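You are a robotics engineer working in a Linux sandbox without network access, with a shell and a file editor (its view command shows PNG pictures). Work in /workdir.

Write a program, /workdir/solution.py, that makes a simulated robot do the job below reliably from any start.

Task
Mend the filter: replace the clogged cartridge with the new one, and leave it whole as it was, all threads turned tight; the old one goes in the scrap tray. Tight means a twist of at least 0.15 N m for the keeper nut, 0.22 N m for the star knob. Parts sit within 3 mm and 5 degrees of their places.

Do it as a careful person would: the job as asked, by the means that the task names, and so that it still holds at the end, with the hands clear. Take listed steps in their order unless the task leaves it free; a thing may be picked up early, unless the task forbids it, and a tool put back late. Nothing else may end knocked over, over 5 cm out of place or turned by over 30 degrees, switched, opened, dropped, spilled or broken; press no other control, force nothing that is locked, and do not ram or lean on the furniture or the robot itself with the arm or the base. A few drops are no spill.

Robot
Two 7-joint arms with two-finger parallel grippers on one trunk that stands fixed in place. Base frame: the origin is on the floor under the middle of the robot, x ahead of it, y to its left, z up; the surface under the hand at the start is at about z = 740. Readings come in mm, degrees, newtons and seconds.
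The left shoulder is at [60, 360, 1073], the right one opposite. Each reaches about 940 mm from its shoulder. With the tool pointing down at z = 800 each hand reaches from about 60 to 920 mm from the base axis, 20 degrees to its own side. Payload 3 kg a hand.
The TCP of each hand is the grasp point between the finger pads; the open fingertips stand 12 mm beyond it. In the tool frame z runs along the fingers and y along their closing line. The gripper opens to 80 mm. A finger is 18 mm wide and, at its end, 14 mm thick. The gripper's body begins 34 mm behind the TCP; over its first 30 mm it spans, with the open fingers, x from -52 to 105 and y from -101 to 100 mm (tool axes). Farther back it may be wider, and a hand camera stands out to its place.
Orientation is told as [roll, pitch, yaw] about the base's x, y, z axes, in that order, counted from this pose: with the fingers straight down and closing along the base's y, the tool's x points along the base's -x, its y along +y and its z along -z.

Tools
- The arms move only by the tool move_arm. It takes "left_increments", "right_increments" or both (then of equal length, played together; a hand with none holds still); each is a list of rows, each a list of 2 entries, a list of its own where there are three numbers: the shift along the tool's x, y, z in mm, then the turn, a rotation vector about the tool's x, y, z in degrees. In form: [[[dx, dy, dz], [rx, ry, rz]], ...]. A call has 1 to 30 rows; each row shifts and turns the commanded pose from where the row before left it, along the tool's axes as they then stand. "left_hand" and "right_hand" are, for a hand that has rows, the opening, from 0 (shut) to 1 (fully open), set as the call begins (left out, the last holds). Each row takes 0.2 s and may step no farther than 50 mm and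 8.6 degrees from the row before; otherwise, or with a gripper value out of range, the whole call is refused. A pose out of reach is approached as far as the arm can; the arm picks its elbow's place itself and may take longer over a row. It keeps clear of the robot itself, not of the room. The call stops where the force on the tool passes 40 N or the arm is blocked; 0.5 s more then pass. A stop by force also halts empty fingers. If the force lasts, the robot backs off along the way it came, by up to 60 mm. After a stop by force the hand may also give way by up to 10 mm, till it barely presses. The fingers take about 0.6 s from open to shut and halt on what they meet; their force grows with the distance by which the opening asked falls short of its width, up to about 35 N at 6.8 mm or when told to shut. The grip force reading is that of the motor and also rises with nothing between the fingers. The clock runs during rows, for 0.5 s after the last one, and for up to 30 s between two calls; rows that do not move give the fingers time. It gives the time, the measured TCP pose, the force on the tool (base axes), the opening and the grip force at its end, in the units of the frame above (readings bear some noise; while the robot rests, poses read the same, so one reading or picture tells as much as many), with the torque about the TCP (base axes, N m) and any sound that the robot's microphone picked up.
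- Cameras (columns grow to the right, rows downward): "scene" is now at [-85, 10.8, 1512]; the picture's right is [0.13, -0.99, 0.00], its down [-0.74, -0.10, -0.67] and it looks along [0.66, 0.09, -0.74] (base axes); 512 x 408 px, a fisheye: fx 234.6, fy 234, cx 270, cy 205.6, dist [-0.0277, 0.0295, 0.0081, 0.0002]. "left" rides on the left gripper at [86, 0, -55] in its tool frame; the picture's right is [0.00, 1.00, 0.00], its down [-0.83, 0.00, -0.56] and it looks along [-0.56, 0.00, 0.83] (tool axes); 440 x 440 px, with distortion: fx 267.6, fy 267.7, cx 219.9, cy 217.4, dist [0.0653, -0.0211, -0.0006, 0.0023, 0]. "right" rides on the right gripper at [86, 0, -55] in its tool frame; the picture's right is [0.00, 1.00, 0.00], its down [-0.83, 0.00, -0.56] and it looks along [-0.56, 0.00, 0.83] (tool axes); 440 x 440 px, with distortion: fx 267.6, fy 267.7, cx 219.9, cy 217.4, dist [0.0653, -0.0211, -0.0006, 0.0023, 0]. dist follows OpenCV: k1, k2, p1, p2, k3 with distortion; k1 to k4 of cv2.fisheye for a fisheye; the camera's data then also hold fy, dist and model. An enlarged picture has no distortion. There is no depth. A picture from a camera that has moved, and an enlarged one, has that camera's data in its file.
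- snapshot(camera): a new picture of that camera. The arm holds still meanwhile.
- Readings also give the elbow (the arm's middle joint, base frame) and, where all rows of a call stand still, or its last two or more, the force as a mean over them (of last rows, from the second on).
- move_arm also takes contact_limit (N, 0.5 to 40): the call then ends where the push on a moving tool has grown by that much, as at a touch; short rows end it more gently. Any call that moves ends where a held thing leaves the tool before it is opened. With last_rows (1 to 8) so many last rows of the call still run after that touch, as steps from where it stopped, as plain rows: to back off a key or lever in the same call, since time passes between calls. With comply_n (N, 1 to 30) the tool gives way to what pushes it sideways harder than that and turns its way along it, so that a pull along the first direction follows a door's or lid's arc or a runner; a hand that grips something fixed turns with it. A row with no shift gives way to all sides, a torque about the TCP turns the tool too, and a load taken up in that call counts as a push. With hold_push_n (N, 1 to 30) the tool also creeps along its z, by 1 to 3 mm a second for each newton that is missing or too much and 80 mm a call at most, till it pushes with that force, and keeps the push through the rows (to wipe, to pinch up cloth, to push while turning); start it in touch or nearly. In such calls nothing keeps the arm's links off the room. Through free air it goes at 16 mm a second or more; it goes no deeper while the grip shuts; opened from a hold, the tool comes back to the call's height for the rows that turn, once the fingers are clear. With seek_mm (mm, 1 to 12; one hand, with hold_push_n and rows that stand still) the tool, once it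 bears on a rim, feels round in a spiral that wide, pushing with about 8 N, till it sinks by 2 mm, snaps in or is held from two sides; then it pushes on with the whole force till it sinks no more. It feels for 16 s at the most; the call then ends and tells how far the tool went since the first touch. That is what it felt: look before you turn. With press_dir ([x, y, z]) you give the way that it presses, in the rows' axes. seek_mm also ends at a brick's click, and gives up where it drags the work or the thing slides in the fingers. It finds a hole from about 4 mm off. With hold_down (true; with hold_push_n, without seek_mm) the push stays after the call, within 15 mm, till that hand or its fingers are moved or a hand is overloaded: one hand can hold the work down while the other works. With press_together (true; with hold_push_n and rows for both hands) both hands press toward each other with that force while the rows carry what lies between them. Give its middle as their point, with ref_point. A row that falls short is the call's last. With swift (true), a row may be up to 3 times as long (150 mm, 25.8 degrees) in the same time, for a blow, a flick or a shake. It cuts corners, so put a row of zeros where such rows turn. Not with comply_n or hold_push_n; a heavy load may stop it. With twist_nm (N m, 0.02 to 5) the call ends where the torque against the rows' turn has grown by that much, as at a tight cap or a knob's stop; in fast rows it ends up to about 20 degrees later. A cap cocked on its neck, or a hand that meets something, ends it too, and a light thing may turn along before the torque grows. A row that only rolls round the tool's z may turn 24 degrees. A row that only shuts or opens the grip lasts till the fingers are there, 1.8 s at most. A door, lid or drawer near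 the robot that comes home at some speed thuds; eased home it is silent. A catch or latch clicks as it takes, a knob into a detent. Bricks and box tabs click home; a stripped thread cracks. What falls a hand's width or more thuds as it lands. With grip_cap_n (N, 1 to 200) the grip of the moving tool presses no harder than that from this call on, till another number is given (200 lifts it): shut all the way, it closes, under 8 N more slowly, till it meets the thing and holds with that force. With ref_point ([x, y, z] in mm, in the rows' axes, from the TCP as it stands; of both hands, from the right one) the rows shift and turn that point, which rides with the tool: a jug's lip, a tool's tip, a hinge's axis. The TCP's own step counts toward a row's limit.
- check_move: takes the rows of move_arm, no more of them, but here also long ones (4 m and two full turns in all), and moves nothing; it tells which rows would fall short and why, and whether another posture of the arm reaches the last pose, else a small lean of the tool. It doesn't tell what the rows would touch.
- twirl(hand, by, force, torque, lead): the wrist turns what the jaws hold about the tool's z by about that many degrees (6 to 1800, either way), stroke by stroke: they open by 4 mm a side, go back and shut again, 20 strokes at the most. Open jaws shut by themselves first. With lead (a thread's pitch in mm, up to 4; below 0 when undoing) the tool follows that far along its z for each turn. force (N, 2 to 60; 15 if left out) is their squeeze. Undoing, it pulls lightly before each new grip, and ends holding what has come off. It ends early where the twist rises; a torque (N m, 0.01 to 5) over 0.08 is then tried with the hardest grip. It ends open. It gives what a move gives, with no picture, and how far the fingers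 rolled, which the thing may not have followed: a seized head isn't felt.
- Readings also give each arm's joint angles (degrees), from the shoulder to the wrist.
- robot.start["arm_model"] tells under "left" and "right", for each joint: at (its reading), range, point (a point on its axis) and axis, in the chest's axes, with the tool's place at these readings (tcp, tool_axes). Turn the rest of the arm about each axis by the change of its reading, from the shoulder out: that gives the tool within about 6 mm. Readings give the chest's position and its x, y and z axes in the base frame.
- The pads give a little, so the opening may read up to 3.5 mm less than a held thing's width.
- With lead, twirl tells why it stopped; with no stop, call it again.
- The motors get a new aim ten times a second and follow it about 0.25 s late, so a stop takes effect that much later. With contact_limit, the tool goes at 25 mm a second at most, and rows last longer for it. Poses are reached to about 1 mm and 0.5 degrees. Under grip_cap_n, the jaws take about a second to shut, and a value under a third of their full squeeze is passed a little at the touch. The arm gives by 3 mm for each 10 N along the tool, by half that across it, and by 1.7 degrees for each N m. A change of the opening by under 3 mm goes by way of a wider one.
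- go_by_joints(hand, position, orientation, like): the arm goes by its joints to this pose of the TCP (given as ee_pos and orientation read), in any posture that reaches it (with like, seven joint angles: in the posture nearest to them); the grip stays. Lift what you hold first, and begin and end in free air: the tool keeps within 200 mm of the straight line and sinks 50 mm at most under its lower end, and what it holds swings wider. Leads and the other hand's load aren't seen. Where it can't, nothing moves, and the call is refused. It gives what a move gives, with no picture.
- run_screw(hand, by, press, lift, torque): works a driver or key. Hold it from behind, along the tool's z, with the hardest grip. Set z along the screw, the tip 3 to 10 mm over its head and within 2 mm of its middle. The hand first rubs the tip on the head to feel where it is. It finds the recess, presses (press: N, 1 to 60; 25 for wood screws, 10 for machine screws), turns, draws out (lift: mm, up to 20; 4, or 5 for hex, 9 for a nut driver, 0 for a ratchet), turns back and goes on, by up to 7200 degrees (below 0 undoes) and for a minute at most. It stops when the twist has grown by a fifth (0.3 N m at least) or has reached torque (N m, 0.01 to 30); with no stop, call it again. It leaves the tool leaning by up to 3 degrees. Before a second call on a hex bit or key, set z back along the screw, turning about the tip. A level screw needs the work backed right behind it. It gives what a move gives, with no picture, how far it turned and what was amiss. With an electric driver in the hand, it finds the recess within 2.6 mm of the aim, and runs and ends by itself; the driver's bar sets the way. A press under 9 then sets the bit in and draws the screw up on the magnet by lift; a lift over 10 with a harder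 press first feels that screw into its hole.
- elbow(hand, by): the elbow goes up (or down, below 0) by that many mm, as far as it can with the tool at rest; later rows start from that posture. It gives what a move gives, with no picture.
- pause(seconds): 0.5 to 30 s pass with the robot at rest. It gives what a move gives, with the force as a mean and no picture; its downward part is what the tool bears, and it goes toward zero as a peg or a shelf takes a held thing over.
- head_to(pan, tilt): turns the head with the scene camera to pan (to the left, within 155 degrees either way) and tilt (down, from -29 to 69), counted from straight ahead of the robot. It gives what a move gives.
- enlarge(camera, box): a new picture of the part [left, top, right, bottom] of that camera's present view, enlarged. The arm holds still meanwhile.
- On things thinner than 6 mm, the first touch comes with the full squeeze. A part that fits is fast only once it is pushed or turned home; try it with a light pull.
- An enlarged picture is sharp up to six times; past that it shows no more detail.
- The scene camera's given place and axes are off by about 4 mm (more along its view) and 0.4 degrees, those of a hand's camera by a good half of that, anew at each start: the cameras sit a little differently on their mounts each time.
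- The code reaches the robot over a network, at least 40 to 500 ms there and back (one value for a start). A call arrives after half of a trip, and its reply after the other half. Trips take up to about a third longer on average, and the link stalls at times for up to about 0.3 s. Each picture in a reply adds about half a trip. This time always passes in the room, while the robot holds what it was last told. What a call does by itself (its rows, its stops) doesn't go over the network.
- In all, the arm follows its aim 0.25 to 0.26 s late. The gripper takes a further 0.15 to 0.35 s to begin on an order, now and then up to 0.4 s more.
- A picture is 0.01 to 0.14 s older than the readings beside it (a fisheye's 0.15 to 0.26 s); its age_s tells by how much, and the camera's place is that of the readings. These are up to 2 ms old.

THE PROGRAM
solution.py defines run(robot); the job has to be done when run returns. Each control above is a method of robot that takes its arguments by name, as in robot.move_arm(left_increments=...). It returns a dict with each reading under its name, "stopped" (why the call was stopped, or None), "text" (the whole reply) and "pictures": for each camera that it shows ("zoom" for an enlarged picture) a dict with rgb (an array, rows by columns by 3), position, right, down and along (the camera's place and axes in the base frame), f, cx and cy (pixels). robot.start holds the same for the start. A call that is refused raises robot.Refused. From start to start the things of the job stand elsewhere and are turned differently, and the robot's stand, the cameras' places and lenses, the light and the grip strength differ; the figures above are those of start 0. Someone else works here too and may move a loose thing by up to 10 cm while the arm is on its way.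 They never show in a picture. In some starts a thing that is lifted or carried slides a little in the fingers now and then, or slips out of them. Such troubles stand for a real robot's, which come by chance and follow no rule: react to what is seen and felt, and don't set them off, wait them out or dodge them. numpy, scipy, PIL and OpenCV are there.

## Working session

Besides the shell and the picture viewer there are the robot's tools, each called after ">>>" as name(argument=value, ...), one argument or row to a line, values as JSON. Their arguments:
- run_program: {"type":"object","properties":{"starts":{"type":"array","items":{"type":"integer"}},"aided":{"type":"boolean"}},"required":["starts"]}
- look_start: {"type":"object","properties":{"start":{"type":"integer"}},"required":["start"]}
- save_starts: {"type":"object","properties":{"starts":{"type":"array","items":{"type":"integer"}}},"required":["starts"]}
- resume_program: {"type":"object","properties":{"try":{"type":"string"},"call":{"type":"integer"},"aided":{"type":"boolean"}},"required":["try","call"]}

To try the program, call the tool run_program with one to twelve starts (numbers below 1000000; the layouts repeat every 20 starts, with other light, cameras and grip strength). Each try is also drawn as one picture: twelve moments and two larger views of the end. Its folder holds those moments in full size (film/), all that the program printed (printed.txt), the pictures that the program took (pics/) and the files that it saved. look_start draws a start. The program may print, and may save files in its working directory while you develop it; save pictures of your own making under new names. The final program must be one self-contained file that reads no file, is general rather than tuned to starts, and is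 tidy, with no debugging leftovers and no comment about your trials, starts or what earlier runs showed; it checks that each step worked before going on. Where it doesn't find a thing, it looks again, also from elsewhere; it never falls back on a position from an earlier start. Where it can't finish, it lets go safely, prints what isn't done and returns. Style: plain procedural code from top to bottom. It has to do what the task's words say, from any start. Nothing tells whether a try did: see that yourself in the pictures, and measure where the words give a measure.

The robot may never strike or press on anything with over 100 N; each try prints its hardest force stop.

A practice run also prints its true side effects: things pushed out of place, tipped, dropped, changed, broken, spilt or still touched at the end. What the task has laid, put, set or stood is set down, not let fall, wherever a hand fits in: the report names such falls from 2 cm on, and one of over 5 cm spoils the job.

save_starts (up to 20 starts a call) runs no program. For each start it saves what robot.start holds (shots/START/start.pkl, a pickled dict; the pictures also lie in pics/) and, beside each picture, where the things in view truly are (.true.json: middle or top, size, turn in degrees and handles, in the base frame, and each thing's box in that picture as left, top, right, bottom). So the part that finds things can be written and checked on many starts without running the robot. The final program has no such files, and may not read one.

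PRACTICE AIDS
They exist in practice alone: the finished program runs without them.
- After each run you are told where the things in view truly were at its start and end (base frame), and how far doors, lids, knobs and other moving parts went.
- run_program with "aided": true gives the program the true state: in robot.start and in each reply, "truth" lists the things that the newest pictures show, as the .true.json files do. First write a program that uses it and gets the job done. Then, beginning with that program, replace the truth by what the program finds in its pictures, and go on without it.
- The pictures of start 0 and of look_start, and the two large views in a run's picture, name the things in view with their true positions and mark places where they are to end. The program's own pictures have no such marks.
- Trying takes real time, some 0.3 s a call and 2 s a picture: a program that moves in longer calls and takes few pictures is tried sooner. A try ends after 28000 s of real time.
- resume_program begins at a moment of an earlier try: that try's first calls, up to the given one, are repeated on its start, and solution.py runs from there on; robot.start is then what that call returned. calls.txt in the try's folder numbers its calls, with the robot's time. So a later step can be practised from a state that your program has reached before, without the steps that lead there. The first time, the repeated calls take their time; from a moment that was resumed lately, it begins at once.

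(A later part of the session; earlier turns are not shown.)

```bash
cd /workdir; cat dev/p5_job.py
```

```text
# ---------------------------------------------------------------- picking up and setting down

def any_yaws(hand, place, among=range(0, 360, 15)):
    """(cost, yaw) for those ways of reading the yaws that the wrist may be able to take."""
    ahead = bearing(place - shoulder(hand))
    yaws = [yaw % 360 + lap for yaw in among for lap in (-360, 0)]
    return [(abs(yaw - ahead) / 90, yaw) for yaw in yaws if -200 < SIDE[hand] * (yaw - ahead) < 175]


def working_yaws(job, name, place):
    """(cost, yaw) for the part's own hand at that place, best first."""
    hand, leaning = job["worker"][name], PARTS[name]["pitch"] > 0
    best = 97 * SIDE[hand] if leaning else bearing(place - shoulder(hand))
    turns = np.arange(-32, 50, 8) * -SIDE[hand] if leaning else np.arange(-90, 91, 15)
    return [(abs(by) / 60, best + by) for by in sorted(turns, key=abs)]


def working_grasps(job, name, foot):
    """The grasps of a standing part with which it can be put on the rod. A leaning hand never reaches past the rod."""
    part, hand, offset = PARTS[name], job["worker"][name], foot - job["rod"]
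    if -SIDE[hand] * foot[1] > FARTHEST_ACROSS or (part["pitch"] and SIDE[hand] * offset[1] < 0 and offset[0] > -110):
        return []
    return [dict(cost=cost, hand=hand, aim=np.r_[foot + part["hold"] * UP, 0, part["pitch"], yaw],
                 span=width(name), opening=width(name) + 24) for cost, yaw in working_yaws(job, name, foot)]


def any_grasps(job, name):
    """All grasps of a loose part. One on its side is best taken at a slant, from which it can be stood up."""
    (foot, axis), grasps = job["where"][name], []
    hold = max(0.7 * height(name), PARTS[name]["drums"][0][1] + 17)
    for hand in SIDE:
        if tilt_of(axis) < 1:
            grasps += [(cost + abs(pitch) / 15, hand, foot + hold * UP, pitch, yaw, width(name))
                       for cost, yaw in any_yaws(hand, foot) for pitch in (0, 25, -25)]
            continue
        centre = foot + middle(name) * axis
        centre[2] = max(centre[2], floor_at(job, centre) + 17)
        for cost, yaw in any_yaws(hand, foot, bearing(axis) + np.array([0, 180])):
            grasps.append((cost + 8, hand, centre, 0, yaw, width(name)))
            for pitch in (50, -35, -27):
                back = heading(yaw) * np.sign(pitch)
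                if name != "filter bowl" or back @ axis > 0:
                    outward = back @ unit(centre - shoulder(hand))
                    grasps.append((cost + outward, hand, centre + (hold - middle(name)) * back, pitch, yaw, width(name)))
        if height(name) < FULL_OPENING - 20:
            grasps += [(cost + 9, hand, centre + radius(name) / 3 * UP, 0, yaw, height(name))
                       for cost, yaw in any_yaws(hand, foot, bearing(axis) + np.array([90, 270]))]
    return [dict(cost=cost + apart(place, shoulder(hand)) / 200 + (spare < 20), hand=hand,
                 aim=np.r_[place, 0, pitch, yaw], span=span, opening=span + spare)
            for cost, hand, place, pitch, yaw, span in grasps for spare in (24, 10)]


def close_on(job, hand, name, span):
    """Shut the fingers on the part, with their tips off what lies below, and note how it sits in them."""
    if reading(job, hand, "ft_force")[2] > 2:
        follow(job, hand, raised(hand_pose(job, hand), 1.5), FEEL_SPEED)
    play(job, hand, [STILL, STILL], 0)
    foot, axis = job["where"].pop(name)
    job["last seen"][name] = foot
    if abs(reading(job, hand, "opening") - span + 1) > 4:
        raise Trouble(f"the fingers did not get the {name}")
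    pose = hand_pose(job, hand)
    axes = tool_axes(pose[3:])
    centre, axis = (foot + middle(name) * axis - pose[:3]) @ axes * [1, 0, 1], axis @ axes
    axis = unit(axis * ([1, 0, 1] if abs(axis[1]) < 0.7 else [0, 1, 0]))
    if axis[2] > 0 and name != "filter bowl":
        axis = -axis
    job["held"] = dict(name=name, hand=hand, span=span, foot=centre - middle(name) * axis, axis=axis, leeway=0)


def pick_up(job, name, working):
    """Lift a loose part, with a last look from just over it. Tells whether there is such a grasp."""
    def lift(option):
        lowest = hand_points(option["hand"], option["aim"], hand_shape(option["opening"]))[:, 2].min()
        return hull_points(name, foot, axis)[:, 2].max() + 14 - lowest

    for _ in range(6):
        locate(job, name)
        foot, axis = job["where"][name]
        if working and tilt_of(axis) > 1:
            return False
        grasps = working_grasps(job, name, foot) if working else any_grasps(job, name)
        grasp = take_up(job, ranked(job, grasps, name, 2 if working and PARTS[name]["pitch"] else 1), lift)
        if grasp is None:
            return False
        hand = grasp["hand"]
        if not look_again(job, name, look(job, hand)):
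            continue
        new_foot, new_axis = job["where"][name]
        shift = new_foot - foot + middle(name) * (new_axis - axis)
        if np.linalg.norm(shift) > 5 or abs(new_axis @ axis) < np.cos(np.radians(5)):
            continue
        aim = grasp["aim"] + np.r_[shift, 0, 0, 0]
        settle(job, hand, raised(aim, lift(grasp)), 1.5)
        if feel_down(job, hand, aim, limit=5, leeway=3):
            aim[2] = hand_pose(job, hand)[2] + 1.5
        settle(job, hand, aim, 1)
        close_on(job, hand, name, grasp["span"])
        look_in_hand(job, resting=True)
        follow(job, hand, raised(hand_pose(job, hand), 25), SLOW_SPEED)
        return True
    raise Trouble(f"the hand could not get round the {name}")


def upright_pitch(job):
    """The hand's pitch at which the held part stands upright."""
    axis = job["held"]["axis"]
    return float(np.degrees(np.arctan2(axis[0], -axis[2]))) if abs(axis[1]) < 0.7 else 90.0


def resting_aim(job, spot, pitch, yaw):
    """The hand's pose at which the held part rests on the spot."""
    aim = np.array([0, 0, 0, 0, pitch, yaw], float)
    points = hull_points(job["held"]["name"], *held_pose(job, aim))
    return aim + np.r_[spot - at_height(points.mean(0), points[:, 2].min()), 0, 0, 0]


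def placings(job, spot):
    """Ways to stand the held part on the spot or, if its grasp allows none, to lay it there handily."""
    held, pitch, options = job["held"], upright_pitch(job), []
    hand, now = held["hand"], hand_pose(job, held["hand"])
    for cost, yaw in any_yaws(hand, spot, now[5] + np.arange(0, 360, 20)):
        if abs(pitch) < 80:
            outward = np.sin(np.radians(pitch)) * heading(yaw) @ unit(spot - shoulder(hand))
            choices = [(abs(yaw - now[5]) / 60 + 2 * max(outward, 0) + less, pitch - less * np.sign(pitch))
                       for less in ((0, 5, 10) if abs(pitch) > 30 else (0,))]
        else:
            axis = held_pose(job, np.r_[now[:5], yaw])[1]
            choices = [(-4 * axis @ heading(110 * SIDE[hand]), now[4])]
        options += [dict(cost=cost / 2 + more, hand=hand, aim=resting_aim(job, spot, lean, yaw), spot=spot,
                         opening=held["span"] + 20) for more, lean in choices]
    return options


def free_spots(job, name):
    """Spots with room for the part, best first: the new cartridge before the filter, the others beside that lane."""
    room = CELL * distance_transform_edt((height_map(job) == 0) & (depth_in_tray(job, GRID) < 0))
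    inland = CELL * distance_transform_edt(np.pad(job["top"], 1))[1:-1, 1:-1]
    good = (room > radius(name) + 40 + 0.6 * height(name)) & (inland > 110) & (apart(GRID, job["rod"]) > 150)
    spots, side = GRID[::5, ::5][good[::5, ::5]] + job["table"] * UP, SIDE[job["worker"][name]]
    if name == "new cartridge":
        cost = apart(spots, job["rod"] + LANE)
    else:
        aside = 125 + radius(name)
        cost = apart(spots, job["rod"] + [-160, side * aside, 0]) + 300 * (side * (spots - job["rod"])[:, 1] < aside)
    for aim in job["shunned"]:
        cost += 5 * np.maximum(90 - apart(spots, aim), 0)
    return spots[np.argsort(cost)]


def set_down(job, option):
    """From over the option's aim, lower the held part till it rests, let go and see where it is."""
    name, hand, pitch = job["held"]["name"], option["hand"], upright_pitch(job)
    look_in_hand(job)
    swing = upright_pitch(job) - pitch if abs(pitch) < 80 else 0
    aim = resting_aim(job, option["spot"], np.clip(option["aim"][4] + swing, -45, 70), option["aim"][5])
    settle(job, hand, raised(aim, HOVER), 3)
    # A part that touches early time and again hangs lower than the camera shows.
    job["held"]["leeway"] += 7
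    feel_down(job, hand, aim, limit=3, leeway=job["held"]["leeway"], beyond=10)
    foot, axis = held_pose(job)
    job["where"][name] = foot, UP if tilt_of(axis) < 30 else axis
    let_go(job, hand, option["opening"])
    follow(job, hand, raised(hand_pose(job, hand), 50), SLOW_SPEED)
    if not look_again(job, name, look(job, hand)):
        raise Trouble(f"the {name} does not show where it was set down")


def park(job):
    """Set the held part down on the table, if possible where its own hand can take it up again."""
    name = job["held"]["name"]
    for room, grasps in ((3, 3), (2, 1), (0, 0)):
        spots = (spot for spot in free_spots(job, name)
                 if len(ranked(job, working_grasps(job, name, spot), least_room=room)) >= grasps)
        ways = filter(None, (ranked(job, placings(job, spot), least_room=2) for spot in spots))
        for options in itertools.islice(ways, 0, 60, 6):
            option = take_up(job, options, lambda option: HOVER)
            if option:
                return set_down(job, option)
    job["shunned"].clear()
    raise Trouble(f"there is no place to set the {name} down")


def hover_over_tray(job):
    """Bring the held part over the tray and see that this is still there; gives the way to set it down."""
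    hand = job["held"]["hand"]
    for _ in range(4):
        centre, yaw = job["tray"]
        # Near the wall on the hand's side, the box under the palm stays outside the tray.
        spot = centre + 17 * heading(yaw + 90 * SIDE[hand]) + TRAY_FLOOR * UP
        aim = resting_aim(job, spot, upright_pitch(job), yaw + 90 * SIDE[hand])
        go(job, hand, raised(aim, HOVER))
        score, seen_centre, seen_yaw = fit_tray(job, look(job, hand))
        if score > 0.15 and apart(seen_centre, centre) < 10 and abs(seen_yaw - yaw) < 12:
            return dict(hand=hand, aim=aim, spot=spot + seen_centre - centre, opening=job["held"]["span"] + 16)
        find_tray(job)
    raise Trouble("the hand did not get over the scrap tray")


def make_room(job, name, place, reach):
    """Take the loose parts within reach of the place elsewhere, but for the one named."""
    for other in [other for other in job["where"] if other != name]:
        loose = not is_on_rod(job, other) and not is_in_tray(job, other)
        if loose and apart(job["where"][other][0], place) < reach + radius(other) and pick_up(job, other, working=False):
            park(job)


def move_aside(job, name):
    """Take a loose part with whichever hand gets at it, and set it down in the open."""
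    if name == "new cartridge":
        make_room(job, name, job["rod"] + LANE, 105)
    if not pick_up(job, name, working=False):
        make_room(job, name, job["where"][name][0], 60)
        job["shunned"].clear()
        raise Trouble(f"neither hand can get at the {name}")
    park(job)


def fetch(job, name):
    """Get a loose part into its own hand, held as the rod needs it."""
    for _ in range(4):
        if pick_up(job, name, working=True):
            return
        move_aside(job, name)
    raise Trouble(f"the {name} could not be stood up")


# ---------------------------------------------------------------- work on the rod

def rod_aim(job, name, level, yaw):
    """The hand's pose for the part with its foot at that level on the rod."""
    return np.r_[at_height(job["rod"], level + PARTS[name]["hold"]), 0, PARTS[name]["pitch"], yaw]


def rod_yaw(job, name):
    """The best yaw at which the part's hand reaches along the whole rod."""
    hand, levels = job["worker"][name], (seat(job, name)[2], job["table"] + ROD_TOP + 20)
    for spare, (_, yaw) in itertools.product((25, 0), working_yaws(job, name, job["rod"])):
        if all(in_reach(hand, rod_aim(job, name, level, yaw), spare) for level in levels):
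            return yaw
    raise Trouble(f"the filter is too far away for the {hand} hand")


def reach_round(job, name):
    """Bring the open fingers round a part on the rod."""
    hand, level = job["worker"][name], job["where"][name][0][2]
    aim = rod_aim(job, name, level if level > seat(job, name)[2] + 3 else seat(job, name)[2], rod_yaw(job, name))
    before = aim + np.r_[BACK_OFF * heading(aim[5]) * (aim[4] > 55), 0, 0, 0]
    go(job, hand, raised(before, 32), width(name) + 22)
    settle(job, hand, raised(before, 32), 1.5)
    if follow(job, hand, np.array([before, aim]), FEEL_SPEED, contact_limit=6):
        raise Trouble(f"the hand met something on its way to the {name}")
    settle(job, hand, aim)
    return aim


def slide(job, level, lowering):
    """Move the held part along the rod; tells whether its foot got to the level.

    Where it catches, it is tried again a little aside; where it stays caught, the hand feels round for the way down.
    """
    hand, name = job["held"]["hand"], job["held"]["name"]
    yaw, way = hand_pose(job, hand)[5], -1 if lowering else 1
    nudges = [np.zeros(3)] * 2 + [r * heading(yaw + a) for r in (1.2, 2.4) for a in (0, 180, 90, 270, 45, 225, 135, 315)]

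    def aim_at(z):
        return resting_aim(job, at_height(job["rod"], z) + nudge, upright_pitch(job), yaw)

    for count, nudge in enumerate(nudges if lowering else nudges[:6]):
        if count:
            back = held_pose(job)[0][2] - 3 * way
            follow(job, hand, aim_at(back), FEEL_SPEED)
            settle(job, hand, aim_at(back))
        start, end = held_pose(job)[0][2], level - 5 * lowering
        for z in np.linspace(start, end, int(abs(end - start) / 45) + 2)[1:]:
            if follow(job, hand, aim_at(z), FEEL_SPEED, contact_limit=6 if lowering else 14):
                break
        if lowering and count % 3 == 1 and held_pose(job)[0][2] > max(start - 4.5, level + 2.5):
            down = -UP @ tool_axes(hand_pose(job, hand)[3:])
            play(job, hand, [STILL] * 5, hold_push_n=6, seek_mm=4, press_dir=down.tolist())
        short = way * (level - held_pose(job)[0][2])
        NOTE("slide", count, held_pose(job)[0] - at_height(job["rod"], level))
        # A leaning hand's camera looks straight down on the part, and cannot see that it hangs lower.
        if short < (10 if lowering and count >= 5 and PARTS[name]["pitch"] else 2.5):
            return True
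        if count == 0 and lowering:
            look_in_hand(job)
    return False


def lift_off(job):
    """Draw the held part off the rod, if it is on it; tells whether it is free."""
    foot, clear = held_pose(job)[0], job["table"] + ROD_TOP + OVER_ROD
    return apart(foot, job["rod"]) > 10 or foot[2] > clear or slide(job, clear, lowering=False)


def feel_level(job, name):
    """With the open fingers round a part on the rod: touch its top on both sides of the rod, and note its level."""
    hand, pitch = job["worker"][name], PARTS[name]["pitch"]
    level, yaw = job["where"].pop(name)[0][2], hand_pose(job, hand)[5]
    job["last seen"][name] = job["rod"]
    reach = height(name) + 12 * np.cos(np.radians(pitch)) + 9 * np.sin(np.radians(pitch))
    over, under = (np.r_[at_height(job["rod"], z + reach), 0, pitch, yaw] for z in (level + 10, seat(job, name)[2] - 6))
    follow(job, hand, over, SLOW_SPEED)
    play(job, hand, [STILL], 17)
    touched = follow(job, hand, under, FEEL_SPEED, contact_limit=3)
    level = hand_pose(job, hand)[2] - reach
    NOTE("level", name, touched, level - seat(job, name)[2])
    follow(job, hand, over, SLOW_SPEED)
    let_go(job, hand, width(name) + 22)
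    if not touched:
        raise Trouble(f"the {name} is not to be felt on the rod")
    job["where"][name] = at_height(job["rod"], level), UP
    return level - seat(job, name)[2]


def stroke_ends(job, hand, aim):
    """The lowest and the highest yaw between which the hand can turn a part on the rod."""
    if aim[4] == 0:
        return bearing(aim[:3] - shoulder(hand)) - 30 * SIDE[hand] + np.array([-100, 100])
    ends = []
    for way, far in ((SIDE[hand], 135 * SIDE[hand]), (-SIDE[hand], 45 * SIDE[hand])):
        for yaw in np.append(np.arange(far, aim[5], -5 * way), aim[5]):
            beyond = np.r_[aim[:5], yaw + 5 * way]
            if in_reach(hand, beyond) and passable(job, hand, np.linspace(aim, beyond, 8)):
                break
        ends.append(yaw)
    return np.sort(ends)


def stroke(job, hand, name, opening, degrees, rate, before=0.0, after=0.0, **limits):
    """Set the fingers, then turn about the rod by rate a row, rising by before and by after."""
    up = UP @ tool_axes([0, PARTS[name]["pitch"], 0]).round(9)
    rows = [STILL] * (1 if opening else 2) + [[(before * up).tolist(), [0, 0, 0]]]
    rows += [[[0, 0, 0], (share * degrees * up).tolist()] for share in eased(abs(degrees) / rate)]
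    job["yaw"][hand] = hand_pose(job, hand)[5] + degrees / 2
    stopped = play(job, hand, rows + [[(after * up).tolist(), [0, 0, 0]]], opening, **limits)
    if not opening and reading(job, hand, "opening") < width(name) - 6:
        job["last seen"][name] = job["where"].pop(name)[0]
        raise Trouble(f"the fingers lost the {name}")
    return stopped


def unscrew(job, name, aim):
    """Undo the part stroke by stroke, till it follows a light pull."""
    part, hand = PARTS[name], job["worker"][name]
    low, high = stroke_ends(job, hand, aim)
    rate, lead = 7.5 if part["pitch"] else 20, part["lead"] * (high - low) / 360
    top = seat(job, name)[2] + part["thread"] + part["hold"]
    aim[5] = low
    for _ in range(int(2 * part["thread"] / lead)):
        settle(job, hand, aim, 1)
        start = hand_pose(job, hand)[2]
        stroke(job, hand, name, 0, high - low, rate, after=lead + 3)
        pulled = hand_pose(job, hand)
        NOTE("undo", name, pulled[2] - start - lead)
        if pulled[2] > start + lead + 1 or reading(job, hand, "ft_force")[2] > -1.5:
            follow(job, hand, raised(pulled, 5), FEEL_SPEED)
            if hand_pose(job, hand)[2] > pulled[2] + 2 and reading(job, hand, "ft_force")[2] > -6:
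                job["where"][name] = at_height(job["rod"], hand_pose(job, hand)[2] - part["hold"]), UP
                return
        stroke(job, hand, name, width(name) + 14, low - high, rate, before=-3)
        aim[2] = min(aim[2] + lead, top)
        job["where"][name] = at_height(job["rod"], aim[2] - part["hold"]), UP
    raise Trouble(f"the {name} does not come off its thread")


def feel_tight(job, hand, name, span, wanted):
    """Shut the fingers and turn on in small steps; gives the twist that three readings have reached."""
    up, twists = UP @ tool_axes([0, PARTS[name]["pitch"], 0]), [0.0] * 3
    play(job, hand, [STILL, STILL], 0)
    for _ in range(int(min(span, 66) / 3)):
        play(job, hand, [[[0, 0, 0], (-1.5 * up).tolist()]] * 2)
        twists.append(abs(reading(job, hand, "wrist_torque")[2]))
        for _ in range(3):
            act(job, "pause", seconds=0.5)
            twists.append(abs(reading(job, hand, "wrist_torque")[2]))
        NOTE("tight", name, np.array(twists[-4:]))
        if sorted(twists)[-3] >= wanted:
            break
    return sorted(twists)[-3]


def screw_on(job, name, aim):
    """Run the part down its thread stroke by stroke and turn it tight, with a margin."""
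    part, hand = PARTS[name], job["worker"][name]
    low, high = stroke_ends(job, hand, aim)
    lead, opening = part["lead"] * (high - low) / 360, width(name) + 14
    bottom, margin = seat(job, name)[2] + part["hold"], 0.16
    aim[5] = high
    for _ in range(int(2 * part["thread"] / lead)):
        settle(job, hand, aim, 1)
        if stroke(job, hand, name, 0, low - high, 6 if part["pitch"] else 9, before=-lead - 1, twist_nm=0.15):
            play(job, hand, [STILL], opening)
            settle(job, hand, aim)
            twist = feel_tight(job, hand, name, high - low, part["tight"] + margin)
            play(job, hand, [STILL], opening)
            if twist >= part["tight"] + margin:
                print(f"The {name} is tight: {twist:.2f} N m.")
                return
            if twist > part["tight"]:
                margin = max(margin - 0.05, 0.06)
        else:
            stroke(job, hand, name, opening, high - low, 7.5 if part["pitch"] else 20, before=1)
        aim[2] = max(aim[2] - lead, bottom)
    raise Trouble(f"the {name} does not get tight")


def pull_off(job, name):
    """Take a part off the rod and keep it in the hand. First note how the camera sees one that the rod centres."""
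    part, hand, aim = PARTS[name], job["worker"][name], reach_round(job, name)
    if (hand, part["pitch"]) not in job["sighting"]:
        shift = seen_shift(job, hand, name, seat(job, name), UP, resting=True)
        job["sighting"][hand, part["pitch"]] = np.clip(shift, -1.5, 1.5) * [1, 0, 1]
    if "lead" in part:
        unscrew(job, name, aim)
    close_on(job, hand, name, width(name))
    if not lift_off(job):
        raise Trouble(f"the {name} is caught on the rod")


def slip_on(job, name):
    """Bring the held part over the rod, lower it as far as it goes without turning, and let go."""
    part, hand, yaw = PARTS[name], job["worker"][name], rod_yaw(job, name)
    over = job["rod"] + (ROD_TOP + OVER_ROD) * UP
    go(job, hand, resting_aim(job, over - [85, 0, 0], upright_pitch(job), yaw))
    look_in_hand(job)
    aim = resting_aim(job, over, upright_pitch(job), yaw)
    off = aim - rod_aim(job, name, over[2], yaw)
    NOTE("hold", name, off)
    if apart(off, [0, 0]) > 5 or off[2] < -2.5 or abs(off[4]) > 3:
        raise Trouble(f"the {name} has shifted in the fingers")
    go(job, hand, aim)
    settle(job, hand, raised(aim, 8 - OVER_ROD), 0.4)
    if not slide(job, seat(job, name)[2] + part.get("thread", 0), lowering=True):
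        raise Trouble(f"the {name} does not go down the rod")
    job["where"][name], job["held"] = (at_height(job["rod"], held_pose(job)[0][2]), UP), None
    play(job, hand, [STILL, STILL], width(name) + 20)


# ---------------------------------------------------------------- the steps of the job

def measure(job, _):
    calibrate(job, survey(job))
    share_work(job)


def take_off(job, name):
    locate(job, name)
    if is_on_rod(job, name):
        pull_off(job, name)
        park(job)
    for _ in range(3):
        foot, axis = job["where"][name]
        if tilt_of(axis) < 1 and apart(foot, job["rod"]) > 100 + radius(name) and depth_in_tray(job, foot) < -50:
            return
        move_aside(job, name)


def scrap(job, name):
    locate(job, name)
    if is_on_rod(job, name):
        pull_off(job, name)
    elif not is_in_tray(job, name):
        fetch(job, name)
    if job["held"]:
        set_down(job, hover_over_tray(job))
    find_tray(job)
    if not is_in_tray(job, name):
        raise Trouble(f"the {name} is not in the tray")


def put_on(job, name):
    locate(job, name)
    if is_on_rod(job, name):
        reach_round(job, name)
    else:
        fetch(job, name)
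        slip_on(job, name)
    proud = feel_level(job, name)
    if "lead" in PARTS[name] and proud < PARTS[name]["thread"] + 3:
        screw_on(job, name, reach_round(job, name))
        proud = feel_level(job, name)
    if proud > 2.8:
        pull_off(job, name)
        raise Trouble(f"the {name} did not go home")


def recheck(job, name):
    """See that the scrapped part still lies in the tray, and bring it back if not."""
    take_stock(job)
    scrap(job, name)


def free_hand(job):
    """After a step that failed: set down what is held, or leave it on the rod, and open the fingers."""
    hand = job["busy"]
    if job["held"]:
        if lift_off(job):
            return park(job)
        job["last seen"][job["held"]["name"]] = job["rod"]
    if hand:
        let_go(job, hand, max(reading(job, hand, "opening") + 12, 46))
        act(job, "pause", seconds=2)


def carry_out(job, step, name):
    """Do a step, beginning it anew from how things then are whenever something goes wrong."""
    for attempt in range(ATTEMPTS):
        try:
            if attempt:
                free_hand(job)
                take_stock(job)
            return step(job, name)
        except (Slipped, Trouble) as why:
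            print(f"Setback: {why}.")
    raise Trouble(f"{ATTEMPTS} attempts with the {name} have failed")


def lower_in_place(job):
    """Lower the held part where it hangs, till it rests, and let go."""
    name, hand, span = (job["held"][key] for key in ("name", "hand", "span"))
    drop = hull_points(name, *held_pose(job))[:, 2].min() - job["table"]
    follow(job, hand, raised(hand_pose(job, hand), -drop - 5), FEEL_SPEED, contact_limit=3)
    let_go(job, hand, span + 20)


def withdraw(job):
    """Leave nothing in the fingers and take the hand away."""
    for attempt in range(5):
        try:
            if job["held"] and attempt > 1:
                lower_in_place(job)
            elif job["held"] or (job["busy"] and reading(job, job["busy"], "finger_force") > 5):
                free_hand(job)
            if job["busy"]:
                retire(job, job["busy"])
            return
        except (Slipped, Trouble) as why:
            print(f"While letting go: {why}.")


def run(robot):
    job = {"robot": robot, "readings": dict(robot.start), "held": None, "busy": None, "where": {}, "last seen": {},
           "shunned": [], "sighting": {}, "table": ROUGH_TABLE_HEIGHT, "bare": apart(GRID, [600, 0]) < 250,
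           "yaw": dict.fromkeys(SIDE, 0.0), "bias": dict.fromkeys(SIDE, 0.0),
           "mount": {camera: np.zeros(6) for camera in ("scene", *SIDE)}}
    upper_parts = ["star knob", "sealing collar", "filter bowl", "keeper nut", "carbon block"]
    steps = [(measure, "filter"), (locate, "new cartridge")]
    steps += [(take_off, name) for name in upper_parts] + [(scrap, "clogged cartridge")]
    steps += [(put_on, name) for name in ["new cartridge"] + upper_parts[::-1]] + [(recheck, "clogged cartridge")]
    try:
        while steps:
            NOTE("step", steps[0][0].__name__, steps[0][1])
            carry_out(job, *steps[0])
            steps.pop(0)
        print("The filter is whole and tight, with the new cartridge; the clogged one is in the tray.")
    except Trouble as why:
        left = ", ".join(f"{step.__name__.replace('_', ' ')} the {name}" for step, name in steps)
        print(f"Stopped: {why}. Not done: {left}.")
    withdraw(job)
```

```bash
cd /workdir; cat dev/p0_head.py dev/p4_arms.py
```

```text
"""Replace the clogged cartridge of the rain water filter.

All parts sit on one upright rod. The star knob, the collar and the bowl are held from above.
The parts below them are held with a leaning hand, so that the rod passes beside the palm.
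Lengths are in mm, angles in degrees; a hand's pose is [x, y, z, roll, pitch, yaw], the yaw unwrapped.
A part's pose is (foot, axis): the middle of its lower face and the way to its upper one.
"""
import itertools

import cv2
import numpy as np
from scipy.ndimage import distance_transform_edt, map_coordinates
from scipy.optimize import least_squares
from scipy.spatial.transform import Rotation

UP = np.array([0.0, 0.0, 1.0])
TOOL_DOWN = np.diag([-1.0, 1.0, -1.0])
SIDE = {"left": 1, "right": -1}
OTHER = {"left": "right", "right": "left"}
STILL = [[0, 0, 0], [0, 0, 0]]
FULL_OPENING = 80.0
CAMERA_AT = np.array([86.0, 0.0, -55.0])
SHOULDER = np.array([60.0, 360.0, 1073.0])
ARM_SPAN, WRIST_BACK, WRIST_ASIDE = 702.0, 207.0, 88.0
REST_POSTURE = [0, -32, 0, 140, 0, 70, 0]
FARTHEST_ACROSS = 230.0
ROUGH_TABLE_HEIGHT = 740.0
TRAVEL_SPEED, CARRY_SPEED, SLOW_SPEED, FEEL_SPEED, CREEP_SPEED = 200, 140, 50, 22, 8
HOVER, OVER_ROD, BACK_OFF = 45.0, 18.0, 20.0
ATTEMPTS = 8

# drums: (radius, from, to) of the opaque cylinders, the one with the hole first; seat: height of the
# foot over the table when fitted; hold: height of the TCP over the foot; pitch: lean of the hand;
# lead, thread, tight: a thread's pitch, its length and the twist that the task asks for.
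PARTS = {
    "star knob": dict(drums=[(16.5, 0, 16)], hole=4.2, colour="black", seat=166, hold=15, pitch=0,
                      lead=1.25, thread=8, tight=0.22),
    "sealing collar": dict(drums=[(12.9, 0, 9)], hole=4.7, colour="red", seat=157, hold=14.2, pitch=0),
    "filter bowl": dict(drums=[(16, 113, 127), (37, 109, 113)], hole=4.7, colour="blue", seat=30,
                        hold=128, pitch=0),
    "keeper nut": dict(drums=[(15.8, 0, 14)], hole=5.1, colour="white", seat=116, hold=17, pitch=43,
                       lead=1.5, thread=9.5, tight=0.15),
    "carbon block": dict(drums=[(26, 0, 36)], hole=6.2, colour="black", seat=80, hold=24, pitch=43),
    "clogged cartridge": dict(drums=[(26, 0, 50)], hole=6.2, colour="brown", seat=30, hold=44, pitch=68),
    "new cartridge": dict(drums=[(26, 0, 50)], hole=6.2, colour="white", seat=30, hold=41, pitch=68),
}
ROD_TOP = 180.0
LANE = np.array([-175.0, 0.0, 0.0])  # from the rod to where both hands get at the new cartridge
TRAY_SIZE, TRAY_RIM, TRAY_FLOOR = np.array([110.0, 130.0]), 25.0, 4.0
LEAFLET_WIDTH, LEAFLET_DEPTH, LEAFLET_HEIGHT = 420.0, 200.0, 270.0

# The map of the table, as seen from above.
CELL = 4.0
GRID = np.stack(np.meshgrid(np.arange(160, 1240, CELL), np.arange(-800, 900, CELL), [0.0], indexing="ij"), -1)[:, :, 0]


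class Slipped(Exception):
    """The held part has left the fingers."""


class Trouble(Exception):
    """A step did not work."""




# ---------------------------------------------------------------- moving a hand

def act(job, control, **arguments):
    """Call a control of the robot, keep its readings, and notice when the held part is gone."""
    try:
        reply = getattr(job["robot"], control)(**arguments)
    except job["robot"].Refused as why:
        raise Trouble(f"{control} was refused: {why}") from why
    job["readings"].update(reply)
    held = job["held"]
    if held and (reading(job, held["hand"], "opening") < held["span"] - 7 or "left the tool" in reply["text"]):
        job["last seen"][held["name"]] = held_pose(job)[0]
        job["held"] = None
        raise Slipped(f"the {held['name']} slipped out of the fingers")
    return reply


def reading(job, hand, what):
    return np.array(job["readings"][f"{hand}_{what}"], float)


def hand_pose(job, hand):
    pose = np.r_[reading(job, hand, "ee_pos") + job["bias"][hand], reading(job, hand, "orientation")]
    pose[5] += 360 * np.round((job["yaw"][hand] - pose[5]) / 360)
    return pose


def held_pose(job, pose=None):
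    """The pose of the held part, with the hand as it stands or at the given pose."""
    held = job["held"]
    pose = hand_pose(job, held["hand"]) if pose is None else pose
    return pose[:3] + tool_axes(pose[3:]) @ held["foot"], tool_axes(pose[3:]) @ held["axis"]


def raised(pose, by):
    return pose + by * np.eye(6)[2]


def shoulder(hand):
    return SHOULDER * [1, SIDE[hand], 1]


def in_reach(hand, pose, spare=0):
    """Whether the arm spans the way from the shoulder to the wrist, which sits off the tool's axis."""
    along = tool_axes(pose[3:])[:, 2]
    way = pose[:3] - WRIST_BACK * along - shoulder(hand)
    return np.hypot(np.linalg.norm(np.cross(way, along)) - WRIST_ASIDE, way @ along) < ARM_SPAN - spare


def hand_shape(opening):
    """Points on the fingers, the palm, the box and the camera on it, and the last link, in tool axes."""
    gap = opening / 2
    finger = np.vstack([box_points((-9, 9), (gap, gap + 14), (-6, 12), 7),
                        box_points((-11, 11), (gap + 10, gap + 28), (-35, -18), 12)])
    link = np.vstack([45 * heading(np.arange(0, 360, 20)) - z * UP for z in range(108, 210, 20)])
    return np.vstack([finger, finger * [1, -1, 1], box_points((-17, 17), (-102, 102), (-105, -35), 18),
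                      box_points((-52.5, -31), (-15, 15), (-81, -46), 12),
                      box_points((70, 108), (-13, 13), (-82, -70), 14), box_points((75, 89), (-13, 13), (-58, -49), 14),
                      box_points((26, 70), (-10, 10), (-88, -69), 20), link])


def hand_points(hand, pose, shape):
    """The shape at the pose, with the underside of the wrist and of the forearm, whose end bulges to one side."""
    axes = tool_axes(pose[3:])
    wrist = pose[:3] - WRIST_BACK * axes[:, 2]
    halfway = (shoulder(hand) - wrist) / 2
    hinge = unit(np.cross(axes[:, 2], halfway + np.sqrt(max(400 ** 2 - halfway @ halfway, 100 ** 2)) * UP))
    balls = [way * unit(at_height(halfway, 0)) for way in (0, 85, 170)]
    balls.append(WRIST_ASIDE * np.cross(hinge, axes[:, 2]) + 80 * hinge)
    ring = heading(np.arange(0, 360, 20))
    cap = np.vstack([70 * ring - 15 * UP, 58 * ring - 42 * UP, 40 * ring - 58 * UP, 18 * ring[::3] - 68 * UP])
    return np.vstack([pose[:3] + shape @ axes.T] + [wrist + ball + cap for ball in balls])


def rows_along(stations):
    rows = []
    for here, there in zip(stations, stations[1:]):
        axes = tool_axes(here[3:])
        turn = Rotation.from_matrix(axes.T @ tool_axes(there[3:])).as_rotvec(degrees=True)
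        rows.append([((there[:3] - here[:3]) @ axes).tolist(), turn.tolist()])
    return rows


def eased(rows):
    """Shares of a way that would take so many rows at full speed, with a gentle start and end."""
    shares = np.r_[0.35, 0.75, np.ones(max(0, int(np.ceil(rows - 2.3)))), 0.7, 0.35, 0.15]
    return shares / shares.sum() if rows > 1 else np.array([0.7, 0.3])


def play(job, hand, rows, opening=None, **limits):
    """Run the rows; tells whether one of the limits ended them."""
    grip = {} if opening is None else {hand + "_hand": float(min(opening / FULL_OPENING, 1))}
    for first in range(0, len(rows), 30):
        reply = act(job, "move_arm", **{hand + "_increments": rows[first:first + 30]}, **grip, **limits)
        if "out of reach" in reply["text"] or (reply["stopped"] and not limits):
            raise Trouble(f"the {hand} arm did not get through: {reply['stopped'] or 'out of reach'}")
        if reply["stopped"]:
            return True
    return False


def follow(job, hand, path, speed=TRAVEL_SPEED, **options):
    """Go through the poses of the path, from where the hand stands."""
    path = np.vstack([hand_pose(job, hand), path])
    steps = np.diff(path, axis=0)
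    rows = np.maximum(np.linalg.norm(steps[:, :3], axis=1) / (0.2 * speed), np.linalg.norm(steps[:, 3:], axis=1) / 7.5)
    marks = np.r_[0, np.cumsum(rows + 1e-6)]
    ticks = np.r_[0, np.cumsum(eased(marks[-1]))] * marks[-1]
    job["yaw"][hand] = (path[0, 5] + path[-1, 5]) / 2
    return play(job, hand, rows_along(np.stack([np.interp(ticks, marks, c) for c in path.T], 1)), **options)


def feel_down(job, hand, aim, limit, leeway, beyond=0):
    """Sink to the aim and by beyond past it, creeping at the end; tells whether the hand or its load touched.

    At a touch more than leeway over the aim, or one of the arm, the hand rises again and the aim is shunned.
    """
    start = hand_pose(job, hand)
    for by, speed in ((6, FEEL_SPEED), (-beyond, CREEP_SPEED)):
        touched = follow(job, hand, raised(aim, by), speed, contact_limit=limit)
        if "leant on" in job["readings"]["text"] or (touched and hand_pose(job, hand)[2] > aim[2] + leeway):
            job["shunned"].append(aim)
            follow(job, hand, start, SLOW_SPEED)
            raise Trouble(f"the {hand} arm met something on its way down")
        if touched:
            return True
    return False


def settle(job, hand, aim, within=0.7):
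    """Take out what a move has left of its error."""
    for _ in range(3):
        miss = hand_pose(job, hand) - aim
        if np.linalg.norm(miss * [1, 1, 0.5, 0.6, 0.6, 0.2]) < within:
            return
        follow(job, hand, aim, SLOW_SPEED)


def route(job, hand, aim):
    """Legs that lead to the aim: straight up, across over all that the map holds, and straight down."""
    now = hand_pose(job, hand)
    path = np.linspace(now, aim, int(np.linalg.norm((aim - now) / [20, 20, 60, 8, 8, 8])) + 3)
    shape, held = hand_shape(FULL_OPENING), job["held"]
    if held:
        shape = np.vstack([shape, hull_points(held["name"], held["foot"], held["axis"]), held["foot"]])
    heights = job["table"] + np.maximum(widened(height_map(job), 20), 15)
    for station in path:
        points = hand_points(hand, station, shape)
        station[2] += max(0, (heights[cells(points)] - points[:, 2]).max())
    for _ in range(200):
        path[1:-1, 2] = np.maximum(path[1:-1, 2], (path[:-2, 2] + path[2:, 2]) / 2)
    return [path[:1]] * int(path[0, 2] > now[2] + 1) + [path[1:]] + [aim[None]] * int(path[-1, 2] > aim[2] + 1)


def passable(job, hand, path):
    """Whether the arm says that it can follow the path."""
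    path = path[np.unique(np.linspace(0, len(path) - 1, 16).round().astype(int))]
    rows = rows_along(np.vstack([hand_pose(job, hand), path]))
    return "fall short" not in act(job, "check_move", **{hand + "_increments": rows})["text"]


def travel(job, hand, aim, opening=None):
    """Bring the hand to the aim, with the other one out of the way; tells whether there is a way."""
    if job["busy"] == OTHER[hand]:
        retire(job, OTHER[hand])
    legs = route(job, hand, aim)
    if not passable(job, hand, np.vstack(legs)):
        return False
    job["busy"] = hand
    for leg in legs:
        follow(job, hand, leg, CARRY_SPEED if job["held"] else TRAVEL_SPEED, opening=opening if len(leg) > 1 else None)
    return True


def go(job, hand, aim, opening=None):
    if not travel(job, hand, aim, opening):
        raise Trouble(f"the {hand} arm has no way to {aim[:3].round()}")


def rest_pose(hand):
    return np.r_[shoulder(hand) + [370, 90 * SIDE[hand], 60], 0, 0, 0]


def retire(job, hand):
    """Take an empty hand out of the way, and bring its arm back to an easy posture."""
    rest = rest_pose(hand)
    if not travel(job, hand, rest):
        follow(job, hand, raised(hand_pose(job, hand), max(job["table"] + 280 - hand_pose(job, hand)[2], 0)))
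    act(job, "go_by_joints", hand=hand, position=rest[:3].tolist(), orientation=rest[3:].tolist(), like=REST_POSTURE)
    job["yaw"][hand], job["busy"] = 0.0, None


def ranked(job, options, without=None, least_room=1):
    """The options (dicts with cost, hand, aim and opening) that are in reach and have room, best first."""
    if not options:
        return []
    heights = height_map(job, without)
    maps = [job["table"] + 0.5 + widened(heights, margin) for margin in (4, 12, 28)]
    shapes = {opening: hand_shape(opening) for opening in {option["opening"] for option in options}}
    kept = []
    for option in options:
        shunned = any((abs(option["aim"] - aim) < [60, 60, 60, 15, 15, 40]).all() for aim in job["shunned"])
        if in_reach(option["hand"], option["aim"]) and not shunned:
            points = hand_points(option["hand"], option["aim"], shapes[option["opening"]])
            under = cells(points)
            room = sum(bool((points[:, 2] > tops[under]).all()) for tops in maps)
            if room >= least_room:
                kept.append(dict(option, cost=option["cost"] + (3 - room) ** 2))
    return sorted(kept, key=lambda option: option["cost"])


def take_up(job, options, lift=lambda option: 0):
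    """Travel to the first option that has a way, staying lift over its aim; gives that option or None."""
    for option in options[:6] + options[6:60:4]:
        opening = None if job["held"] else option["opening"]
        if travel(job, option["hand"], raised(option["aim"], lift(option)), opening):
            if lift(option) == 0 or passable(job, option["hand"], option["aim"][None]):
                return option
    return None


def let_go(job, hand, opening):
    """Open the fingers; a hand that leans far also backs away, to take its camera off the rod."""
    job["held"] = None
    play(job, hand, [STILL, STILL], opening)
    now = hand_pose(job, hand)
    if now[4] > 55 and apart(now, job["rod"]) < 10:
        follow(job, hand, now + np.r_[BACK_OFF * heading(now[5]), 0, 0, 0], SLOW_SPEED)


# ---------------------------------------------------------------- looking

def look(job, camera):
    act(job, "snapshot", camera=camera)
    view = make_view(job["readings"], camera, job["mount"][camera])
    return dict(view, eye=view["eye"] + job["bias"].get(camera, 0))


def viewpoint(point, turn, distance):
    """The hand's pose from which its camera sees the point at a slant."""
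    sight = 0.56 * heading(turn[2]) * (1 if turn[1] < 20 else -1) - 0.83 * UP
    return np.r_[point - distance * sight - tool_axes(turn) @ CAMERA_AT, turn]


def look_at(job, point, distance, hands=SIDE):
    """A view of the point from whichever of the hands gets one most easily, or None."""
    heights, options = job["table"] + widened(height_map(job), 12), []
    for hand in hands:
        now, ahead = hand_pose(job, hand), bearing(point - shoulder(hand))
        turns = [[0, 0, ahead + aside] for aside in (0, -40, 40, -80, 80)] + [[0, max(now[4], 0), now[5]]]
        for turn, more in itertools.product(turns, (0, 60, 120)):
            aim = viewpoint(point, turn, distance + more)
            line = point + np.arange(120, 260, 15)[:, None] * unit(aim[:3] + tool_axes(turn) @ CAMERA_AT - point)
            hidden = (line[:, 2] < heights[cells(line)]).any()
            cost = np.linalg.norm((aim - now) / [200, 200, 200, 60, 60, 60]) + more / 30 + 8 * hidden
            options.append(dict(cost=cost + 2 * (hand != job["busy"]), hand=hand, aim=aim, opening=FULL_OPENING))
    option = take_up(job, ranked(job, options, least_room=3))
    return option and look(job, option["hand"])


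def seat(job, name):
    return job["rod"] + PARTS[name]["seat"] * UP


def is_on_rod(job, name):
    return apart(job["where"][name][0], job["rod"]) < 1


def is_in_tray(job, name):
    foot, axis = job["where"][name]
    return depth_in_tray(job, foot + middle(name) * axis) > radius(name) - 5


def look_on_rod(job, name):
    """See whether the part is on the rod, and note at what height."""
    job["where"].pop(name, None)
    lowest, highest = seat(job, name), job["rod"] + (ROD_TOP - 3 - PARTS[name]["drums"][-1][1]) * UP
    view = look_at(job, lowest + height(name) * UP, 200, [job["worker"][name]])
    if view is None:
        raise Trouble("no hand can look at the filter")
    foot, _, score = fit([view], name, lambda q: ((lowest + highest) / 2 + q * UP, np.tile(UP, (len(q), 1))),
                         [(highest[2] - lowest[2]) / 2 + 4])
    foot, _, score = fit_upright([view], name, foot, [1, 1, 1])
    match = colour_match(view, likeness(job, view, PARTS[name]["colour"]), name, foot, UP)
    NOTE("rod", name, [(match, foot, UP, score)])
    if score + 0.3 * match > 0.47:
        job["where"][name] = at_height(lowest, max(foot[2], lowest[2])), UP
    return name in job["where"]


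def locate(job, name):
    """Find a part whose place is not known: where it was last seen first, then all over the table."""
    if name in job["where"]:
        return
    last = at_height(job["last seen"][name], job["table"])
    if apart(last, job["rod"]) < 30 and look_on_rod(job, name):
        return
    places = [job["rod"] + [x, y, 0] for x in (-250, -60, 140) for y in (-460, -170, 170, 460)]
    places += [job["rod"] + [-200, 0, 0], job["rod"] + [300, -250, 0]]
    visits = [(last, SIDE)] + [(place, SIDE) for place in sorted(places, key=lambda place: apart(place, last))]
    visits[3:3] = [(job["rod"], [hand]) for hand in SIDE]
    for place, hands in visits:
        view = look_at(job, place, 340, hands)
        found = view and find_part(job, view, name)
        if found:
            job["where"][name] = found
            if look_again(job, name, look_at(job, found[0] + middle(name) * found[1], 180)):
                return
    raise Trouble(f"the {name} is not to be found")


def look_again(job, name, view):
    """Bring a loose part's pose up to date from the view; tells whether it shows there."""
    foot, axis = job["where"].pop(name)
    job["last seen"][name] = foot + (middle(name) + (height(name) - middle(name)) * axis[2] / 2) * axis
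    if view:
        score, *found = fit_loose(job, view, likeness(job, view, PARTS[name]["colour"]), name, job["last seen"][name])
        found = found if score > 0.52 else find_part(job, view, name) or (found if score > 0.42 else None)
        if found:
            job["where"][name] = tuple(found)
    return name in job["where"]


def take_stock(job):
    """See where each loose part now is: a fall, a touch or someone else may have moved it."""
    for name in [name for name in job["where"] if not is_on_rod(job, name)]:
        foot, axis = job["where"][name]
        look_again(job, name, look_at(job, foot + middle(name) * axis, 260))
        locate(job, name)


def seen_shift(job, hand, name, foot, axis, resting):
    """How far from the given foot the hand's camera shows a part between its fingers, in tool axes.

    The picture gives the line of sight to its top. On that line a resting part is at its known height.
    One that hangs has slid down rather than sideways; seen steeply, its size tells roughly how far.
    """
    view, axes = look(job, hand), tool_axes(hand_pose(job, hand)[3:])
    eye = view["eye"] - height(name) * axis
    drops = [0] if resting else np.arange(0, 1.5 * (height(name) - middle(name)), 20)
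    fits = [fit([view], name, lambda q: (foot - drop * UP + q @ axes.T, np.tile(axis, (len(q), 1))), [12, 1.5, 12])
            for drop in drops]
    seen, _, score = max(fits, key=lambda found: found[2] - np.linalg.norm(found[0] - foot) / 300)
    sight, eye = seen - eye, eye - axes @ job["sighting"].get((hand, PARTS[name]["pitch"]), np.zeros(3))
    weights = [sight * [1, 1, firmness] for firmness in ((25,) if resting else (25, 0.05))]
    shares = [((foot - eye) @ w) / (sight @ w) for w in weights]
    if not resting and score > 0.55 and tilt_of(-unit(sight)) < 35:
        shares.append(1 - 3 / np.linalg.norm(sight))
    seen = min((eye + share * sight for share in shares), key=lambda point: point[2])
    NOTE("hand", name, [(0, foot, axis, 0), (0, seen, axis, score)])
    return (seen - foot) @ axes * (score > 0.3)


def look_in_hand(job, resting=False):
    """Measure how the held part sits between the fingers: it may have slid there."""
    held = job["held"]
    shift = seen_shift(job, held["hand"], held["name"], *held_pose(job), resting)
    held["foot"] = (held["foot"] + shift) * [1, abs(held["axis"][1]) > 0.7, 1]


def find_tray(job):
    """Note where the tray stands, from a view of the whole of it."""
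    for distance in (300, 380, 460):
        view = look_at(job, job["tray"][0], distance, [job["busy"]] if job["held"] else SIDE)
        score, *tray = fit_tray(job, view) if view else [0]
        if score > 0.3:
            job["tray"] = tuple(tray)
            return
    raise Trouble("the scrap tray is not to be found")


# ---------------------------------------------------------------- getting ready

def survey(job):
    """Find the filter and the tray with the scene camera; gives the view in which they show."""
    if job["busy"]:
        retire(job, job["busy"])
    job["where"] = {}
    for hand in SIDE:
        follow(job, hand, rest_pose(hand), opening=FULL_OPENING)
    for pan, tilt in ((0, 46), (20, 46), (-20, 46), (0, 34), (0, 60)):
        act(job, "head_to", pan=pan, tilt=tilt)
        act(job, "pause", seconds=0.5)
        view = look(job, "scene")
        job["rod"] = spot_filter(job, view)
        job["tray"] = None if job["rod"] is None else spot_tray(job, view)
        if job["tray"]:
            return view
    raise Trouble("the filter or the scrap tray is not in sight")


def place_filter(job, rod, scene):
    """Take the rod's foot as measured, and draw the map anew from the scene view, shifted to agree."""
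    job["mount"]["scene"][:3] += (rod - job["rod"]) @ scene["axes"]
    job["rod"], job["table"] = rod, rod[2]
    scene = remount(scene, job["mount"]["scene"])
    chart_table(job, scene)
    job["tray"] = spot_tray(job, scene) or job["tray"]
    job["where"] = {name: (seat(job, name), UP) for name in PARTS if name != "new cartridge"}


def views_from(job, hand, aims, count):
    """Views from the first few of the aims that the hand gets to."""
    views = (look(job, hand) for aim in aims if in_reach(hand, aim, 5) and travel(job, hand, aim))
    return list(itertools.islice(views, count))


def calibrate(job, scene):
    """Measure on the star knob where the filter stands, and the errors of both arms and their cameras."""
    far = "right" if apart(job["rod"], shoulder("right")) > apart(job["rod"], shoulder("left")) - 20 else "left"
    knob_top = (PARTS["star knob"]["seat"] + height("star knob")) * UP
    views, tops = {}, {}
    place_filter(job, job["rod"], scene)
    for hand in (far, OTHER[far]):
        ahead, side = bearing(job["rod"] - shoulder(hand)), SIDE[hand]
        turns = [[0, 0, ahead]] + [[0, 43, yaw * side] for yaw in (110, 75, 135)]
        views[hand] = views_from(job, hand, [viewpoint(job["rod"] + knob_top, turn, 260) for turn in turns], 2)
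        if hand == far:
            foot, _, score = fit_upright(views[hand] or [scene], "filter bowl", seat(job, "filter bowl"), [30, 30, 15])
            NOTE("rough", "filter bowl", [(0, foot, UP, score)])
            if score < 0.25 or not views[hand]:
                raise Trouble(f"the {hand} hand does not get to see the filter")
            place_filter(job, foot - PARTS["filter bowl"]["seat"] * UP, scene)
        turns = [[0, 43, 125 * side], [0, 43, 70 * side]] + [[0, 0, ahead + side * by] for by in (90, 0, -90, -180)]
        turns += [[0, pitch, yaw * side] for pitch, yaw in ((25, 100), (60, 100), (30, 135), (43, 90))]
        views[hand] += views_from(job, hand, [np.r_[job["rod"] + knob_top + 32 * UP, turn] for turn in turns], 6)
    top, doubt = job["rod"] + knob_top, 10
    for hand in (OTHER[far], far):
        mount, top, misfit = solve_mount(views[hand], top, doubt)
        NOTE("mount", hand, len(views[hand]), mount * [1, 1, 1, 57, 57, 57], top, misfit)
        if misfit > 1.2:
            raise Trouble(f"the {hand} camera's views of the star knob do not agree")
        job["mount"][hand], tops[hand], doubt = mount, top, 1
    top = (tops["left"] + tops["right"]) / 2
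    job["bias"] = {hand: top - tops[hand] for hand in SIDE}
    place_filter(job, top - knob_top, scene)


def share_work(job):
    """The hand on the tray's side takes the lower parts; the other one the upper, if it reaches them."""
    lower = "right" if job["tray"][0][1] < job["rod"][1] else "left"
    highest = np.r_[job["rod"] + (ROD_TOP + 20 + PARTS["filter bowl"]["hold"]) * UP, 0, 0, 0]
    upper = OTHER[lower] if in_reach(OTHER[lower], highest) else lower
    job["worker"] = {name: lower if part["pitch"] else upper for name, part in PARTS.items()}
    job["last seen"]["new cartridge"] = job["rod"] + [-30, -200 * SIDE[lower], 0]
```

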